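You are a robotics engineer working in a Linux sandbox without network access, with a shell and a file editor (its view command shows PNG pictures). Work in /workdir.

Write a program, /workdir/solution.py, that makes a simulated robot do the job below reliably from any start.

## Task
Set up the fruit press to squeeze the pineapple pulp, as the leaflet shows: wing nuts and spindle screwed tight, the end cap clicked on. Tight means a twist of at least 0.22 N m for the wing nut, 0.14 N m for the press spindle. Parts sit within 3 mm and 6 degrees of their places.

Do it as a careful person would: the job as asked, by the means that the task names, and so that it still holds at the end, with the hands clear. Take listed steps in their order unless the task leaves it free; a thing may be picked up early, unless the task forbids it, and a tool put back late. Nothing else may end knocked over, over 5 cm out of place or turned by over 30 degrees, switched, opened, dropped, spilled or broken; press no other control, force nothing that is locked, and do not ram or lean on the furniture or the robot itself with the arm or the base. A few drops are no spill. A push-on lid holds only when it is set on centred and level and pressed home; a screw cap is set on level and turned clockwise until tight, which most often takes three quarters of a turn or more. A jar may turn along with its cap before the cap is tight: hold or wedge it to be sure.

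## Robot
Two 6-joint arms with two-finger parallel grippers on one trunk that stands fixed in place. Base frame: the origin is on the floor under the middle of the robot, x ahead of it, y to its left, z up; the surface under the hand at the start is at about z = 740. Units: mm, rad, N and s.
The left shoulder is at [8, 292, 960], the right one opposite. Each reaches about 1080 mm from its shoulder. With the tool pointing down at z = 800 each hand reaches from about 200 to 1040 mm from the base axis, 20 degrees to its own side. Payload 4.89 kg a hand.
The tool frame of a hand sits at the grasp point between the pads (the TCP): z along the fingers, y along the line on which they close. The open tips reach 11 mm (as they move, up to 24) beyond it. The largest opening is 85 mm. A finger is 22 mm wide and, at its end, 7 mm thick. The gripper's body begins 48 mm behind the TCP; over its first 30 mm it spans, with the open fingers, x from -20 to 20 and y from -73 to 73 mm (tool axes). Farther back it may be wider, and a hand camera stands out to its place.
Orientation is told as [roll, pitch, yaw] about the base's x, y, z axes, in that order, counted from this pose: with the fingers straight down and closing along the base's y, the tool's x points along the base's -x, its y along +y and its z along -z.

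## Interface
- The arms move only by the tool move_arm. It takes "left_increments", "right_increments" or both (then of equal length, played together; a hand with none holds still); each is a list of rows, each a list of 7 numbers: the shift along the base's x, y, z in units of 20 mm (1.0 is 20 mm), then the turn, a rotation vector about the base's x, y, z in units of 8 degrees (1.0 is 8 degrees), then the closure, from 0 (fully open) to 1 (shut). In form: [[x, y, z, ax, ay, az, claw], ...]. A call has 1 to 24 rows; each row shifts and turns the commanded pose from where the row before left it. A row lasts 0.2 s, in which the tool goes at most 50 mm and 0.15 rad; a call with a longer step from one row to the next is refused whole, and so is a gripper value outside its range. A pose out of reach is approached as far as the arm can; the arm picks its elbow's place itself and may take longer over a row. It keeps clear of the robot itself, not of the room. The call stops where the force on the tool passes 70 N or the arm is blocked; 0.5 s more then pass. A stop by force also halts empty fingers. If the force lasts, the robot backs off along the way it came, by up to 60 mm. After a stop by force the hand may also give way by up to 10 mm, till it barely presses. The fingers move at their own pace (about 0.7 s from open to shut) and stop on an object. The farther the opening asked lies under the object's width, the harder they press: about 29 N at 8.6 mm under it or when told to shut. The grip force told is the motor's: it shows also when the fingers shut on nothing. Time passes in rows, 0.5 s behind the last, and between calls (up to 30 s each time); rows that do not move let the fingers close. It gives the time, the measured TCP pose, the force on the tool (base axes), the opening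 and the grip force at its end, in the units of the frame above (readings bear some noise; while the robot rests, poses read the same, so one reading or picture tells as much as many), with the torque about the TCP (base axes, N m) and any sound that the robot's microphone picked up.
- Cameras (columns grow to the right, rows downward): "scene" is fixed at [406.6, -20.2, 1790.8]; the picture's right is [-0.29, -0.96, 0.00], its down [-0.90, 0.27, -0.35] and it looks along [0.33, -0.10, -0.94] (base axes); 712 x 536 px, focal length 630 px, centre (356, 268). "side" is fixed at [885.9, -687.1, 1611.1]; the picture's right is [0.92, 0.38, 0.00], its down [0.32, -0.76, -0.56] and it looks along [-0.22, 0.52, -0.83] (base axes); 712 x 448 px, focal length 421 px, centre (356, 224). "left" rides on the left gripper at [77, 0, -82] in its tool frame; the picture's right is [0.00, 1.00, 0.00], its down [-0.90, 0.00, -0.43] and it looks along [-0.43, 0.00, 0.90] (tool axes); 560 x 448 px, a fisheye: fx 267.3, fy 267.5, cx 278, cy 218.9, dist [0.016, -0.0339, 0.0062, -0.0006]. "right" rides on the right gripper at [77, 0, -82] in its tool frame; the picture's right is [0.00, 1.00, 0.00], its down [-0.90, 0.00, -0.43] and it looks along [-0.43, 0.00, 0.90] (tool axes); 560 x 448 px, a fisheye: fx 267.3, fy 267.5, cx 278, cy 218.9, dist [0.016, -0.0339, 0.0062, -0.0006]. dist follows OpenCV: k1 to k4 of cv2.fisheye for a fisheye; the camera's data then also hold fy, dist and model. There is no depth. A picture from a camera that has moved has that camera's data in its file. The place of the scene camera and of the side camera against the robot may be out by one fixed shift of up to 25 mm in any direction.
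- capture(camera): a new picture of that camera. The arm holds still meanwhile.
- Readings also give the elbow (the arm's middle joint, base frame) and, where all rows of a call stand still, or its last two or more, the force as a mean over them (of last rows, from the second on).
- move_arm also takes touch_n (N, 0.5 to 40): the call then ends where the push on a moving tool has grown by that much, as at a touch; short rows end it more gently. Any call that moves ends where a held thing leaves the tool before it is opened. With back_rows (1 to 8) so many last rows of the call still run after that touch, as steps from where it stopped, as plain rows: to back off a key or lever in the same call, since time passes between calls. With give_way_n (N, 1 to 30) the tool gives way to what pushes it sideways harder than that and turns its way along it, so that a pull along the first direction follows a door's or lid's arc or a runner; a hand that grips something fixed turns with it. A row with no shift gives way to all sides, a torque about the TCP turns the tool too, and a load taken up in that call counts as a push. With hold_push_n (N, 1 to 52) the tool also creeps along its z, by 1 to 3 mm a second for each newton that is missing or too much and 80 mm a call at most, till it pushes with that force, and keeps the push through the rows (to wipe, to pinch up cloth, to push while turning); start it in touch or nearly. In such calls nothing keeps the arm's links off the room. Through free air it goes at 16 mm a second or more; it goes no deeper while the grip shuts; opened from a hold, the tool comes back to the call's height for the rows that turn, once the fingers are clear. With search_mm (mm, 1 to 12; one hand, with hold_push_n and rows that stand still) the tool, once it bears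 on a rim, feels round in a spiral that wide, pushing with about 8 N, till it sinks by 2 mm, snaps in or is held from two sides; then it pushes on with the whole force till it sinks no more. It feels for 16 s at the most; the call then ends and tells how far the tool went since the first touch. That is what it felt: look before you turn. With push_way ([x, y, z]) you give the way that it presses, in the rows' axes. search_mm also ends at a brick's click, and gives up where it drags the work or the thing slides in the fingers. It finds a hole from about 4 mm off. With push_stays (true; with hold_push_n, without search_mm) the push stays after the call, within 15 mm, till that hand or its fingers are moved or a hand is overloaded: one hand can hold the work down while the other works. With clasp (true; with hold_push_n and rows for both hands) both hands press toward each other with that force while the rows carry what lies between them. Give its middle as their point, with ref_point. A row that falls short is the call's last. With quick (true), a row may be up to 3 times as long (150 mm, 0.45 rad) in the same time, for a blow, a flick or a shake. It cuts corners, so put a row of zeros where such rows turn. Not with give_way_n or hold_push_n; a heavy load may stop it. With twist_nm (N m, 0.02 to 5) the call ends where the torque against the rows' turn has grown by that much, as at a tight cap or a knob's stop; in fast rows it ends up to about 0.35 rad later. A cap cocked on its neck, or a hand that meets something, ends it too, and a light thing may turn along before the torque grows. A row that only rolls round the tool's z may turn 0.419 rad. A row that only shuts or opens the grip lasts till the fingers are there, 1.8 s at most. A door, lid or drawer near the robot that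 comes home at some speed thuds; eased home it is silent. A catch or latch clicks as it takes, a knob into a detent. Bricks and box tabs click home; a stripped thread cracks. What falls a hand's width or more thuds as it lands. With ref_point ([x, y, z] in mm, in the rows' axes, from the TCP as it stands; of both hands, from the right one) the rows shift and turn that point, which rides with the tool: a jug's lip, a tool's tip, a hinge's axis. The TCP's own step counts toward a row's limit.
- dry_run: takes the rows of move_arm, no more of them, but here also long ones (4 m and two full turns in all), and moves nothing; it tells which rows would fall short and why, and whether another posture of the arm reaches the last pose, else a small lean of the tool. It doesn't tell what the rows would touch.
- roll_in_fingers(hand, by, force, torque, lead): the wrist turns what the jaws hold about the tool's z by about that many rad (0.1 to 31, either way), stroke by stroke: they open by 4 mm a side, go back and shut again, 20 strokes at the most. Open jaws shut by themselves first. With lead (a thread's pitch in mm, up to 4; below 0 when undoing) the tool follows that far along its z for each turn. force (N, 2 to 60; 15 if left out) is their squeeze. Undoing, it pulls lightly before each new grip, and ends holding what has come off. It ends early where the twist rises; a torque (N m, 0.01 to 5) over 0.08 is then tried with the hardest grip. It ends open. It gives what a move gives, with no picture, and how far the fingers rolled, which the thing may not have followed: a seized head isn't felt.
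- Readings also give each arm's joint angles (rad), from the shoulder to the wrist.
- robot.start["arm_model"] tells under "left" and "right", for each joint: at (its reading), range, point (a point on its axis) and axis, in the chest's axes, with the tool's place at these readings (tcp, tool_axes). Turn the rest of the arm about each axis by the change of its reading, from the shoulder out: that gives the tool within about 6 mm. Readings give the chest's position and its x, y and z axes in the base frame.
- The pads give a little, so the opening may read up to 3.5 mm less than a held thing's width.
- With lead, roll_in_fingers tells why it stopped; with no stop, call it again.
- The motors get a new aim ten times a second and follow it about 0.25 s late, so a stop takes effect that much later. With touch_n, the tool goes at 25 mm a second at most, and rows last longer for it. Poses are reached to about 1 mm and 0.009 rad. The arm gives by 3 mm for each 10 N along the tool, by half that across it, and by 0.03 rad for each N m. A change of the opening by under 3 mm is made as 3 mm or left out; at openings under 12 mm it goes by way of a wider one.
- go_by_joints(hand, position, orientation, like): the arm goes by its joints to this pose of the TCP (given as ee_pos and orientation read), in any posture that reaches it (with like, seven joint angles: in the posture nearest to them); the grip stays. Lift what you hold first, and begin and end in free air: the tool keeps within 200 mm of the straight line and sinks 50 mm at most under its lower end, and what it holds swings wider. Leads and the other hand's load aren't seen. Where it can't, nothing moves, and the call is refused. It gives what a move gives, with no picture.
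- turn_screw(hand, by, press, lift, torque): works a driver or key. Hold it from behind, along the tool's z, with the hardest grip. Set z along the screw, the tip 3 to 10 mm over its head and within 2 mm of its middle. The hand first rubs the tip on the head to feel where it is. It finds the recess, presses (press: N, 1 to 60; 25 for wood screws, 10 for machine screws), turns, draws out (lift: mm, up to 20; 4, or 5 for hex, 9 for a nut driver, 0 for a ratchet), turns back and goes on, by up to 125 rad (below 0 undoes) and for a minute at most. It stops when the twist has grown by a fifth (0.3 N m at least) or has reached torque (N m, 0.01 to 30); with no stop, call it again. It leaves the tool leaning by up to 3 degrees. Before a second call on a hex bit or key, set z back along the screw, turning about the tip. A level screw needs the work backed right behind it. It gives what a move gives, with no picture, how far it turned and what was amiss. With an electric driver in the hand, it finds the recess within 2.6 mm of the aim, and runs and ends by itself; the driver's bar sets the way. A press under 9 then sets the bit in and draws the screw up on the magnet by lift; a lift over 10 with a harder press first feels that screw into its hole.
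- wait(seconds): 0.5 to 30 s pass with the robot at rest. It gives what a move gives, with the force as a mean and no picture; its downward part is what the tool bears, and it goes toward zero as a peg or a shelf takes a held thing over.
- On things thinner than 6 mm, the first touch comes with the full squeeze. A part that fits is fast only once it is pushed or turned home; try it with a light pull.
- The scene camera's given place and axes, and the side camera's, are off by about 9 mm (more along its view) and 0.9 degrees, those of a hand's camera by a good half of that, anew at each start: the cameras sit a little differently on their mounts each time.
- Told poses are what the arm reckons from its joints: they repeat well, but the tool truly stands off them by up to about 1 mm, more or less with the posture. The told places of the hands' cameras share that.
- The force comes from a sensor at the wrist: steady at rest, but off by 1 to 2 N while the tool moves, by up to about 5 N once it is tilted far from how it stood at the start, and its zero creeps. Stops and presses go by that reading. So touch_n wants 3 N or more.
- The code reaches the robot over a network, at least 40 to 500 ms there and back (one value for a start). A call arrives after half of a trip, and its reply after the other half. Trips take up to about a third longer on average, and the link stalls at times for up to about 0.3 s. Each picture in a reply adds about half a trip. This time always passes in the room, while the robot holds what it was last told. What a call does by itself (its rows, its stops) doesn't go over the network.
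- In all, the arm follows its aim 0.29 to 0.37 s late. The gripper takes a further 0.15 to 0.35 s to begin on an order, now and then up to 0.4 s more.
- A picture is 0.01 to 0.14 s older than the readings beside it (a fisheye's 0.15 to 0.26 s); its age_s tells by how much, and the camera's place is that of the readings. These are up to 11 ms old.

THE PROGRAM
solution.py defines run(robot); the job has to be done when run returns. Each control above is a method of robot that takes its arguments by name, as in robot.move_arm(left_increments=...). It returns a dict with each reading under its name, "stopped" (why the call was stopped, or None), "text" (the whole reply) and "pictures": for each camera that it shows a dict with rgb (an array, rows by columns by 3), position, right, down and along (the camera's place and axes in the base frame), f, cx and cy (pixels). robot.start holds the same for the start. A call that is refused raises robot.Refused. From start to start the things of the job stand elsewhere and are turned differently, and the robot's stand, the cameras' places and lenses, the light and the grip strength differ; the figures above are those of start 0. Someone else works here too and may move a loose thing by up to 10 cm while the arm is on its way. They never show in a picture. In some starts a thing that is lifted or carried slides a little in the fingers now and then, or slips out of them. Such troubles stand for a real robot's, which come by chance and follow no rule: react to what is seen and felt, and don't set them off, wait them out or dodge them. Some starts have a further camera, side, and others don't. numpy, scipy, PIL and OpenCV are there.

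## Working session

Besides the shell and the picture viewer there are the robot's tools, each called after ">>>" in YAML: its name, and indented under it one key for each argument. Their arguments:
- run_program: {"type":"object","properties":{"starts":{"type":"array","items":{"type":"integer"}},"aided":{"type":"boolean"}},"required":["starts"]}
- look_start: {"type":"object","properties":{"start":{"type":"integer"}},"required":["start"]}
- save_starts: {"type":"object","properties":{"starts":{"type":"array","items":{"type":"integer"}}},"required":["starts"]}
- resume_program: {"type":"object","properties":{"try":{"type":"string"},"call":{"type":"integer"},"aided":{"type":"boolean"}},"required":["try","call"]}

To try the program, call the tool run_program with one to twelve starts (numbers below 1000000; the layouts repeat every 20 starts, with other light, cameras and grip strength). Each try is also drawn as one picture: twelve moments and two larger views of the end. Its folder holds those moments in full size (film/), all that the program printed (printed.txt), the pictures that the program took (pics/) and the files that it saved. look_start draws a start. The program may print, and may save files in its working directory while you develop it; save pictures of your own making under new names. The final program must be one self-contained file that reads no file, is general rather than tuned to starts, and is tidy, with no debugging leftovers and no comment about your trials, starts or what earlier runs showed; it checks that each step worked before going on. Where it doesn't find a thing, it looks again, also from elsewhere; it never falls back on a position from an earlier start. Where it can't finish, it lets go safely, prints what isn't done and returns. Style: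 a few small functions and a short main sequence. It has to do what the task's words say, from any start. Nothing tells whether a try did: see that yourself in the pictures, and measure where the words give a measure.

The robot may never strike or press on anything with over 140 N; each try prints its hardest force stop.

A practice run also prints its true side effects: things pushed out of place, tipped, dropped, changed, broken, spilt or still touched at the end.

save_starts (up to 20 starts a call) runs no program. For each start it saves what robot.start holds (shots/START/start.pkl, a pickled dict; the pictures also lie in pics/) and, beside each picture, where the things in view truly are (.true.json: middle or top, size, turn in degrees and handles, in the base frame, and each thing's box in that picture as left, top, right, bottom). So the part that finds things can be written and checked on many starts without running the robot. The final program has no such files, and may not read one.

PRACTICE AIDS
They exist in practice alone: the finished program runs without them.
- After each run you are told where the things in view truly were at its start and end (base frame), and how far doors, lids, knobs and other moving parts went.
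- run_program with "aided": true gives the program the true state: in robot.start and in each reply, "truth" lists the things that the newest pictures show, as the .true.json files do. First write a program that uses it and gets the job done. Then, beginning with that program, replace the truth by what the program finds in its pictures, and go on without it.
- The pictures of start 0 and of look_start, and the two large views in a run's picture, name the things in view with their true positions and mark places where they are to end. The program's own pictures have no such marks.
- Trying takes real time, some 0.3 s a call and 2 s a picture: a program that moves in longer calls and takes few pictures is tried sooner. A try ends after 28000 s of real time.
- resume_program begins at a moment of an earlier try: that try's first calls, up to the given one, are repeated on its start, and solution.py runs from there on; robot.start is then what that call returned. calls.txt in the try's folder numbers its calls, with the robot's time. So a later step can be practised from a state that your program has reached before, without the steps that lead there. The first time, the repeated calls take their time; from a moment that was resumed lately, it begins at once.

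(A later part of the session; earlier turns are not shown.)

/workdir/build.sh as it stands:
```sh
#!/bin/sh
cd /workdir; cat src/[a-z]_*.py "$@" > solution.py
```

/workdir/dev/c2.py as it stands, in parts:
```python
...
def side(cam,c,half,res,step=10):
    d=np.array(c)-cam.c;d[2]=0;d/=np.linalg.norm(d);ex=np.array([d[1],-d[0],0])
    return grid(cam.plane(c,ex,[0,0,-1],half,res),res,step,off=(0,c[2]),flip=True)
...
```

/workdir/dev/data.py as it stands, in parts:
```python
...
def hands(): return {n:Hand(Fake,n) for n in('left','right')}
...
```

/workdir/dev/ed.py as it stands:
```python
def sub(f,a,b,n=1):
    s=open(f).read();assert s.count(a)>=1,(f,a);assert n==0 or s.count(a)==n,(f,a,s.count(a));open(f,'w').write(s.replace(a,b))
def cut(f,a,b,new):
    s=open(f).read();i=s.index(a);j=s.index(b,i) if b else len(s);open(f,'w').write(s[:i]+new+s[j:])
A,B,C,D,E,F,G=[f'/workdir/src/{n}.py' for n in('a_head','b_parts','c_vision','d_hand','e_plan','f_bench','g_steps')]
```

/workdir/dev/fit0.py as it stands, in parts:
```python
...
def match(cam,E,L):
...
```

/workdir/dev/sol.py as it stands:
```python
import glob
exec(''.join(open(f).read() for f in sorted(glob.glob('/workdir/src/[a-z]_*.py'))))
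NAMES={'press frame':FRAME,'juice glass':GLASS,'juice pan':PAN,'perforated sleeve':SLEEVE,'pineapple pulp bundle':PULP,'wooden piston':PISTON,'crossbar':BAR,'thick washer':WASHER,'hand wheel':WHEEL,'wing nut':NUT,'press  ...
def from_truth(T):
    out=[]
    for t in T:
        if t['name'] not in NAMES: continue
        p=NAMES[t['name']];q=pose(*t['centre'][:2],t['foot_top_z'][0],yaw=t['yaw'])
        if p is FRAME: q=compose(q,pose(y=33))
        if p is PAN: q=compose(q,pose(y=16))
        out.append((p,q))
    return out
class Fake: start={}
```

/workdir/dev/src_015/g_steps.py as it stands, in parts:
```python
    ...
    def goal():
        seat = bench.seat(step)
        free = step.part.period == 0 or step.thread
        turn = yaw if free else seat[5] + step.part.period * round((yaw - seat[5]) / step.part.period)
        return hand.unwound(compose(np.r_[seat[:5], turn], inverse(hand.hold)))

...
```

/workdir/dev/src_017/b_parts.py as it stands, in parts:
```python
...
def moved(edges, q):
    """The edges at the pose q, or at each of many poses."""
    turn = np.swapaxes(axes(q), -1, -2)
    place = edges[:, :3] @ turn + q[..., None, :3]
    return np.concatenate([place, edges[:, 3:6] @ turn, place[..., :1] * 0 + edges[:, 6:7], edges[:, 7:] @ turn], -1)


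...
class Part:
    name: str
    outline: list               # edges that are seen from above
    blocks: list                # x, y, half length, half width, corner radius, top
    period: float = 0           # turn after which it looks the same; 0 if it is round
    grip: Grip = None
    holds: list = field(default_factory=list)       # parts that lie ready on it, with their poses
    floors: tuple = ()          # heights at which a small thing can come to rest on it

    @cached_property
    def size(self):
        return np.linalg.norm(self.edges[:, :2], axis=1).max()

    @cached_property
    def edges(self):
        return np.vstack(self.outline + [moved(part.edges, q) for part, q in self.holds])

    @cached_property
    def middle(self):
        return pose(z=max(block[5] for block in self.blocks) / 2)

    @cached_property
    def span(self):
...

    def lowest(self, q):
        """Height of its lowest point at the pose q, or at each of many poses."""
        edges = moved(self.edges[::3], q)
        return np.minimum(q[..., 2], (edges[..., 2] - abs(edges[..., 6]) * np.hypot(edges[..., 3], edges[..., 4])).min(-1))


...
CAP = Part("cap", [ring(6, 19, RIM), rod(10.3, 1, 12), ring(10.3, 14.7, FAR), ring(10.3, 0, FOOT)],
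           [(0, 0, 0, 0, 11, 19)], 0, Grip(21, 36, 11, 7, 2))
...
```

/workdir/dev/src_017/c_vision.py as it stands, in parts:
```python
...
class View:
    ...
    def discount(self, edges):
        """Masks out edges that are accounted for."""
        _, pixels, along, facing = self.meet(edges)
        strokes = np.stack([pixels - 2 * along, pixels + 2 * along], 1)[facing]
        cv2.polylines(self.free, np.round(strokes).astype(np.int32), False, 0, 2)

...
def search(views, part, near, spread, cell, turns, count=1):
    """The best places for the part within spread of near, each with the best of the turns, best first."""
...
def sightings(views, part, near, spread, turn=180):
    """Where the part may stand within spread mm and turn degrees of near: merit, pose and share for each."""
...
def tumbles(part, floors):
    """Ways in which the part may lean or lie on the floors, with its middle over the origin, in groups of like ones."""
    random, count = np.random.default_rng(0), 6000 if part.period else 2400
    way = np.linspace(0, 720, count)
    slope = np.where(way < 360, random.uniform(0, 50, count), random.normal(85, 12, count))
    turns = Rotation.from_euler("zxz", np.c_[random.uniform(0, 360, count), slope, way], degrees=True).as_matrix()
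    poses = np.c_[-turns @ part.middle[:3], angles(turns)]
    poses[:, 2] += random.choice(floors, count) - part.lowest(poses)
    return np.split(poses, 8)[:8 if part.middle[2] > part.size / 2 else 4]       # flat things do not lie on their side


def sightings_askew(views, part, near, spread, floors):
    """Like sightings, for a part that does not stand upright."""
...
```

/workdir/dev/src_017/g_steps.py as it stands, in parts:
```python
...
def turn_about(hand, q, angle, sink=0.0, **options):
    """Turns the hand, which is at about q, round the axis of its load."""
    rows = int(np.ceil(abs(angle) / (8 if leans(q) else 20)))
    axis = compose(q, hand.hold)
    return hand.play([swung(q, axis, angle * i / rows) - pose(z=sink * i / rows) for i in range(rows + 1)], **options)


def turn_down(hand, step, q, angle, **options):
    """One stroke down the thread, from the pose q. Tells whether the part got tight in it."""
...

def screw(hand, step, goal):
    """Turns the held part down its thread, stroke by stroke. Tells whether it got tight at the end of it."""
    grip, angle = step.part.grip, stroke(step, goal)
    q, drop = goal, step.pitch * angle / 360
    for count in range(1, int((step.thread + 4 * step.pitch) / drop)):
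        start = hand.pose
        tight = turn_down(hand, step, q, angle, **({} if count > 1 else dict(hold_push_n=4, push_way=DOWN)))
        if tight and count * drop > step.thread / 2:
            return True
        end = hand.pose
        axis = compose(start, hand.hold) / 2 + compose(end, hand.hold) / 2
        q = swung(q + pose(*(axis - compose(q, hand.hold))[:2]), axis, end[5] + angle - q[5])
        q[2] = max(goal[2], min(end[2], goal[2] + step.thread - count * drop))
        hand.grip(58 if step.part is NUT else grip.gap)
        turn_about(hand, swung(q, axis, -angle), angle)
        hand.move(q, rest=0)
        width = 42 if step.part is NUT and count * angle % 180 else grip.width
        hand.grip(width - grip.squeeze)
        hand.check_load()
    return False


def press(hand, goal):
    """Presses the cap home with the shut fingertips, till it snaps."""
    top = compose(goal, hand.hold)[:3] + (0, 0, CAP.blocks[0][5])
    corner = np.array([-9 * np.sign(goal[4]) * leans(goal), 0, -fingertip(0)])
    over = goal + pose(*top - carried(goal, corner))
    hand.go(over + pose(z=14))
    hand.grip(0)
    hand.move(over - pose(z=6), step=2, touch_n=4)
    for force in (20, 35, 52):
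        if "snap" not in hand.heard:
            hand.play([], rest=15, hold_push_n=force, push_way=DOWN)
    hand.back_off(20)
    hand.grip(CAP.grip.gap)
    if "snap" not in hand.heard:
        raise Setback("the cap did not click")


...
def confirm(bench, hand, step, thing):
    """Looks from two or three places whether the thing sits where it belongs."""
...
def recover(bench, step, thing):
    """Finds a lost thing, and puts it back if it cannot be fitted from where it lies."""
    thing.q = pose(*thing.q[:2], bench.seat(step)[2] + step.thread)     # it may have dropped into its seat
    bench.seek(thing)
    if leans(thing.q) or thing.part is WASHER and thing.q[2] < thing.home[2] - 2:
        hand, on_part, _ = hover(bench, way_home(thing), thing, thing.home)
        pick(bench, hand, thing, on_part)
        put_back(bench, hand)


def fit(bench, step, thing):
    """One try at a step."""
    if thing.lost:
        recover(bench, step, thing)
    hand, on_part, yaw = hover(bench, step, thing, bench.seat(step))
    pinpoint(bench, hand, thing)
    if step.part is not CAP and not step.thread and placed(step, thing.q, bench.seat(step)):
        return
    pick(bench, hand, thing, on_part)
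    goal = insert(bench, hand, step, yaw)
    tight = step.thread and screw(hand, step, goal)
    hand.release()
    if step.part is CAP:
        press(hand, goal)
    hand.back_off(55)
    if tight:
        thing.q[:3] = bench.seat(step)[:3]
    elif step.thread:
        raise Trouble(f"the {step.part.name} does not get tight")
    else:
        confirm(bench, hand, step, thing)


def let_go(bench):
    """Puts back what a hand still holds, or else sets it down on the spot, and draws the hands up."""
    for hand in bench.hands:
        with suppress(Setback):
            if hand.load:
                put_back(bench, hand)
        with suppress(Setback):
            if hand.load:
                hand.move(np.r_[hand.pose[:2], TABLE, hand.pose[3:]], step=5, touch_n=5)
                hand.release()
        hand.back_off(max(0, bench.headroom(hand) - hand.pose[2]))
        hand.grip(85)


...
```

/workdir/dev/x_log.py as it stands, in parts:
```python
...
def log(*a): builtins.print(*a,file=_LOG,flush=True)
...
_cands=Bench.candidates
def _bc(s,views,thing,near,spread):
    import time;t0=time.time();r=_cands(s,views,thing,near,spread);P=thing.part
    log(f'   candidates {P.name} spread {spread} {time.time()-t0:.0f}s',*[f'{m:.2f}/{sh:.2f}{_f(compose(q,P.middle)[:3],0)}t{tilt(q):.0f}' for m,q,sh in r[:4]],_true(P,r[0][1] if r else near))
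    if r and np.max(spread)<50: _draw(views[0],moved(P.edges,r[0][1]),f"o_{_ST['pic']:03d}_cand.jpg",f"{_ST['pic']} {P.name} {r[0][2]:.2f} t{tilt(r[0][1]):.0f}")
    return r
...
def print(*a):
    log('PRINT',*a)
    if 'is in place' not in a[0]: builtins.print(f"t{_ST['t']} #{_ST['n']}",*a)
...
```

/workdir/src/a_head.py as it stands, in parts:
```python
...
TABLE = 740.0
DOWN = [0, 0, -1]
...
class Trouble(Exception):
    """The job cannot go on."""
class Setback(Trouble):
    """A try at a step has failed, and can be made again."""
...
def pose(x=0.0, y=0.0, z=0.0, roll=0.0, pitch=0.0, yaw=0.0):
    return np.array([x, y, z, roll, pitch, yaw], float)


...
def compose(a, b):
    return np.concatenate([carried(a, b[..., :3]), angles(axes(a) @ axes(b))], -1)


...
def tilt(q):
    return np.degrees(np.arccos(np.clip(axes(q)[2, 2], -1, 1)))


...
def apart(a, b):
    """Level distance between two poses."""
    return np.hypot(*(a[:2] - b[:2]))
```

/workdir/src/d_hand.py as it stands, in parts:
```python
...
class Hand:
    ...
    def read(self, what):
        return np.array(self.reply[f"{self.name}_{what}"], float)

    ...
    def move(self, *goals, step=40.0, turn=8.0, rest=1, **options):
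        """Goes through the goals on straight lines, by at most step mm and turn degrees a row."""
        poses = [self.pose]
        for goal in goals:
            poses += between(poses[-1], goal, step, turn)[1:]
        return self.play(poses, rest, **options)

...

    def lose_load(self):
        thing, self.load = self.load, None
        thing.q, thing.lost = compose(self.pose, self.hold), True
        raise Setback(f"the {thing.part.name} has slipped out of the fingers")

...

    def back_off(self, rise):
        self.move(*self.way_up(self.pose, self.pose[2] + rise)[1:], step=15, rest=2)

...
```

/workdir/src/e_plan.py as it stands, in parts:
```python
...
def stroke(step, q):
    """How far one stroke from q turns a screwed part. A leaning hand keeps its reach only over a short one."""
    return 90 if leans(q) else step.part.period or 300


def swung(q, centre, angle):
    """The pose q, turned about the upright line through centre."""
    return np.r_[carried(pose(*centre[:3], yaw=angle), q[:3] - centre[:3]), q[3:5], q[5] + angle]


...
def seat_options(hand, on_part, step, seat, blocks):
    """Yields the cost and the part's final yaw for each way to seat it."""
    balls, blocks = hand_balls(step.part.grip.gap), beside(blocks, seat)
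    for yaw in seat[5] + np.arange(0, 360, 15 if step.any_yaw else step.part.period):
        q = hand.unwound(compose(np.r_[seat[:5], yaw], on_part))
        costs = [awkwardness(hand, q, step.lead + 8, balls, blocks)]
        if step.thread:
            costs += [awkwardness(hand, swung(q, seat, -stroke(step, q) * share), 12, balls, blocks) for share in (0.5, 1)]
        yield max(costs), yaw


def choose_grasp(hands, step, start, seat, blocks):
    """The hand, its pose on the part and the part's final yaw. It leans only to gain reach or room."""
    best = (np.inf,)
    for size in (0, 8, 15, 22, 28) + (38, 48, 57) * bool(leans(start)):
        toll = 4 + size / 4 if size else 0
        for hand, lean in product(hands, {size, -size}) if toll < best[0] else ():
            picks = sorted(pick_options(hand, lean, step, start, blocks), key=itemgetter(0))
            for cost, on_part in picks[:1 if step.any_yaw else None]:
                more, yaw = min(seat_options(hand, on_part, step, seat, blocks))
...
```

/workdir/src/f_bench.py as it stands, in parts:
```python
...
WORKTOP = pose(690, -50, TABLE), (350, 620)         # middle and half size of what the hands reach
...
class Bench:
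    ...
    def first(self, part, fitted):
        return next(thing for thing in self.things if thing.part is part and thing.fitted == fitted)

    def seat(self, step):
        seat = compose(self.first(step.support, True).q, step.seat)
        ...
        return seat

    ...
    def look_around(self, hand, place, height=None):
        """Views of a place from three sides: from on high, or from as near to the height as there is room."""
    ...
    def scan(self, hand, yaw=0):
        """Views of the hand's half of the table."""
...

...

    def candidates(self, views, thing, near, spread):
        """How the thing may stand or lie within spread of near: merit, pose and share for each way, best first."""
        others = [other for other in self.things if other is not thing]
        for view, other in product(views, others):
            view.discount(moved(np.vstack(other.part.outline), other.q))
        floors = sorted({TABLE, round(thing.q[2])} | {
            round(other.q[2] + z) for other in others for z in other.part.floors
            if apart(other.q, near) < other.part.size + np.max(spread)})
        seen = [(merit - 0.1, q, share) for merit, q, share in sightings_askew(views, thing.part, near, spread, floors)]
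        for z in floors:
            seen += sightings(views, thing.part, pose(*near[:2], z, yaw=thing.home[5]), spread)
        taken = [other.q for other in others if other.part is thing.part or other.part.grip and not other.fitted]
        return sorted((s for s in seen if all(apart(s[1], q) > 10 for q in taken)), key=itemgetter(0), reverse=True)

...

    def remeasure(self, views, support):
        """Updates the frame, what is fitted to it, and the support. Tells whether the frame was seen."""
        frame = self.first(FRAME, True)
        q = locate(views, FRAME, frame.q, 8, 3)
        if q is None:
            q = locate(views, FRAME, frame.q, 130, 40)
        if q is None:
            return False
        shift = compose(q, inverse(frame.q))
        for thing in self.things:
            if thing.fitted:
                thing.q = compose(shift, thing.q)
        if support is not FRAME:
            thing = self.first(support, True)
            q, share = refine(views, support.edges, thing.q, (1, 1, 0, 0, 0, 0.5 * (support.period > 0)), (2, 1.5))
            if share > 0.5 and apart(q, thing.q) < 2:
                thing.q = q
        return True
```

```bash
cd /workdir/dev && python3 - <<'E'
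from ed import *
cut(D,'    def lose_load(self):','    def back_off(','''    def unload(self):
        """Notes where the load is left."""
        thing, self.load, q = self.load, None, compose(self.pose, self.hold)
        thing.q = pose(*q[:3], yaw=q[5])
        return thing

    def lose_load(self):
        thing = self.unload()
        thing.lost = True
        raise Setback(f"the {thing.part.name} has slipped out of the fingers")

    def check_load(self):
        if self.read("opening") < self.asked + 1.2:
            self.lose_load()

    def release(self):
        self.grip(min(85, self.unload().part.grip.width + 10))

''')
cut(G,'def screw(','def press(','''def screw(hand, step, goal):
    """Turns the load down its thread, stroke by stroke, till it is tight at the end of it."""
    thing, grip, angle = hand.unload(), step.part.grip, stroke(step, goal)
    q, drop = goal, step.pitch * angle / 360
    for count in range(1, int((step.thread + 4 * step.pitch) / drop)):
        start = hand.pose
        tight = turn_down(hand, step, q, angle, **({} if count > 1 else dict(hold_push_n=4, push_way=DOWN)))
        end = hand.pose
        hand.grip(2 * step.part.size + 16)
        if tight and count * drop > step.thread / 2:
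            return
        axis = compose(start, hand.hold) / 2 + compose(end, hand.hold) / 2
        q = swung(q + pose(*(axis - compose(q, hand.hold))[:2]), axis, end[5] + angle - q[5])
        q[2] = max(goal[2], min(end[2], goal[2] + step.thread - count * drop))
        turn_about(hand, swung(q, axis, -angle), angle)
        hand.move(q, rest=0)
        if hand.grip(grip.width - grip.squeeze) < grip.width - 5:
            thing.lost = True
            raise Setback(f"the {step.part.name} has come off its thread")
    hand.grip(2 * step.part.size + 16)
    raise Trouble(f"the {step.part.name} does not get tight")


''')
cut(G,'    tight = step.thread and screw','def let_go(','''    if step.thread:
        screw(hand, step, goal)
        hand.back_off(55)
        thing.q[:3] = bench.seat(step)[:3]
        return
    hand.release()
    if step.part is CAP:
        press(hand, goal)
    hand.back_off(55)
    confirm(bench, hand, step, thing)


''')
sub(G,'''    thing.q = pose(*thing.q[:2], bench.seat(step)[2] + step.thread)     # it may have dropped into its seat
    bench.seek(thing)
''','''    bench.seek(thing, bench.seat(step) + pose(z=step.thread))
''')
cut(F,'    def candidates(','    def remeasure(','''    def floors(self, thing, seat, near, spread):
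        """Heights at which the thing can have come to rest within spread of near, its seat among them."""
        levels = [(seat, 10, 0)] + [(other.q, other.part.size, z) for other in self.things for z in other.part.floors
                                    if other is not thing]
        return sorted({TABLE} | {round(q[2] + z) for q, size, z in levels if apart(q, near) < size + np.max(spread)})

    def candidates(self, views, thing, seat, near, spread):
        """How the thing may stand or lie within spread of near: merit, pose and share for each way, best first."""
        part, others = thing.part, [other for other in self.things if other is not thing]
        for view, other in product(views, others):
            view.discount(moved(np.vstack(other.part.outline), other.q))
        floors = self.floors(thing, seat, near, spread)
        seen = [(merit - 0.08, q, share) for merit, q, share in sightings_askew(views, part, near, spread, floors)]
        for z in floors:
            seen += sightings(views, part, pose(*near[:2], z, yaw=thing.home[5]), spread)
        taken = [other.q for other in others if other.part is part or other.part.grip and not other.fitted]

        def possible(q):
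            return (all(apart(q, other) > 10 for other in taken) and (tilt(q) < 65 or not part.flat)
                    and any(abs(part.lowest(q) - z) < 9 for z in self.floors(thing, seat, q, part.span)))

        return sorted((sighting for sighting in seen if possible(sighting[1])), key=itemgetter(0), reverse=True)

    def inspect(self, views, thing, seat, near, spread):
        """Looks closely at the places where the views may show the thing. Gives its pose, or None."""
        best, places = (0, None, 0), []
        for _, q, _ in self.candidates(views, thing, seat, near, spread):
            place = compose(q, thing.part.middle)
            if best[0] < 0.85 and len(places) < 4 and all(apart(place, other) > 20 for other in places):
                places.append(place)
                close = self.look_around(self.hands[int(place[1] < 0)], place, place[2] + thing.part.span + 55)
                close += [view for view in views if apart(view.q, place) < 250]
                best = max([best] + self.candidates(close, thing, seat, place, 22), key=itemgetter(0))
        return best[1] if best[0] > 0.7 and best[2] > 0.5 else None

    def seek(self, thing, seat):
        """Looks for a lost thing round about where it was, and then all over the table."""
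        q = self.inspect(self.look_around(self.hands[int(thing.q[1] < 0)], thing.q), thing, seat, thing.q, 140)
        if q is None:
            q = self.inspect([view for hand in self.hands for view in self.scan(hand, -70)], thing, seat, *WORKTOP)
        if q is None:
            raise Trouble(f"the {thing.part.name} is not to be seen")
        thing.q, thing.lost = q, False

''')
sub(B,'''    def lowest(self, q):''','''    @cached_property
    def flat(self):
        """Too flat to lie on its side."""
        return self.middle[2] < self.size / 2

    def lowest(self, q):''')
sub(C,'''[:8 if part.middle[2] > part.size / 2 else 4]       # flat things do not lie on their side''','''[:4 if part.flat else 8]''')
X='/workdir/dev/x_log.py'
sub(X,'def _bc(s,views,thing,near,spread):','def _bc(s,views,thing,seat,near,spread):')
sub(X,'_cands(s,views,thing,near,spread)','_cands(s,views,thing,seat,near,spread)')
E
python3 - <<'E'
from sol import *
for p in NAMES.values(): print(p.name,round(p.size,1),p.middle[2],p.flat)
E
cat > tq.py <<'E'
import sys,re,glob,numpy as np
# per screwed part: strokes, last torques (less the idle reading), height over goal at the end
for f in sorted(glob.glob(f'/workdir/runs/{sys.argv[1]}_start*/log.txt')):
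    out=[];cur=None
    for l in open(f):
        m=re.match(r'   lower (wing nut|spindle) goal\[(.*?)\]',l)
        if m: cur=dict(n=m[1][:4],g=np.array(m[2].split(),float),k=0,M=[],w=[],done=None)
        if cur is None: continue
        m=re.search(r' d\[(.*?)\] a\[(.*?)\](.*?)-> \[(.*?)\]\[(.*?)\] F\[(.*?)\] M\[(.*?)\] w(\S+) g(\S+)',l)
        if m:
            a=float(m[2].split()[2]);M=float(m[7].split()[2])
            if float(m[1].split()[2])>30: 
                if cur['M']: out.append(f"{cur['n']}{'L' if abs(cur['g'][3:5]).max()>5 else ''} k{cur['k']} dz{cur['z']-cur['g'][2]:+.1f} M{cur['M'][-1]-cur['idle']:.2f} g{cur['f']:.0f}"+(f" w{sorted(set(cur['w']))}" if len(set(cur['w']))>1 else ''))
                cur=None;continue
            if a>30: cur['k']+=1;cur['M']=[]
            elif a<-2: cur['M'].append(M);cur['z']=float(m[4].split()[2]);cur['f']=float(m[9]);cur['w'].append(round(float(m[8])))
            elif not cur['M']: cur['idle']=M
    print(f.split('/')[3][9:],' | '.join(out))
E
python3 tq.py 018
```

```text
frame 141.8 120.0 False
glass 27.0 25.0 False
pan 97.3 13.0 True
sleeve 40.0 35.0 False
pulp 24.1 18.0 False
piston 35.3 23.0 False
crossbar 108.8 12.0 True
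washer 12.1 2.0 True
wheel 41.2 8.0 True
wing nut 21.1 10.5 True
spindle 14.7 56.0 False
cap 10.3 9.5 False
board 129.5 8.0 True
44 wing k12 dz+0.0 M0.42 g42 w[16, 17, 18] | wing k12 dz-0.3 M0.36 g40 w[17, 18] | spin k7 dz-1.0 M0.43 g42
45 wing k12 dz+1.5 M0.55 g35 w[16, 17, 18] | wing k12 dz-0.2 M0.40 g35 w[17, 18] | spin k7 dz-1.0 M0.25 g35
46 wing k12 dz-0.6 M0.44 g27 w[16, 17, 18] | wing k12 dz+0.9 M0.52 g27 w[16, 17, 18] | spin k7 dz-1.0 M0.26 g27
47 wing k12 dz-0.4 M0.52 g23 w[17, 18] | wing k12 dz-0.4 M0.44 g23 w[17, 18] | spin k7 dz-0.3 M0.29 g23
48 wing k12 dz-0.1 M0.39 g22 w[17, 18] | wing k12 dz-0.4 M0.40 g22 w[16, 17, 18] | spin k7 dz-0.5 M0.30 g22
49 wingL k21 dz+0.6 M0.00 g0 w[17, 18, 30, 42]
50 wing k12 dz-0.2 M0.54 g30 w[16, 17, 18] | wing k12 dz+1.3 M0.42 g31 w[16, 17, 18] | spin k7 dz-1.3 M0.39 g31
51 wing k12 dz+1.3 M0.40 g31 w[16, 17, 18] | wing k12 dz+1.6 M0.46 g31 w[17, 18] | spin k7 dz-1.2 M0.42 g31 w[29, 30]
52 wing k12 dz+0.3 M0.38 g40 w[16, 17, 18] | wing k12 dz+1.6 M0.38 g40 w[17, 18] | spin k7 dz-1.0 M0.53 g40
53 wing k12 dz+0.9 M0.41 g23 w[16, 17, 18] | wing k12 dz+1.4 M0.37 g23 w[17, 18] | spin k7 dz-1.4 M0.39 g22
54 wing k12 dz+0.4 M0.52 g28 w[17, 18] | wingL k24 dz+0.5 M0.38 g28 w[16, 17, 18, 42] | spinL k23 dz+0.1 M0.25 g28
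55 wing k12 dz+0.2 M0.36 g31 w[16, 17, 18] | wing k12 dz-0.5 M0.42 g31 w[16, 17, 18] | spin k7 dz-0.7 M0.25 g32
```

```bash
cd /workdir && ./build.sh dev/x_log.py && python3 -c "import solution" && python3 -m pyflakes solution.py 2>/dev/null | head
```

```text
(no output)
```

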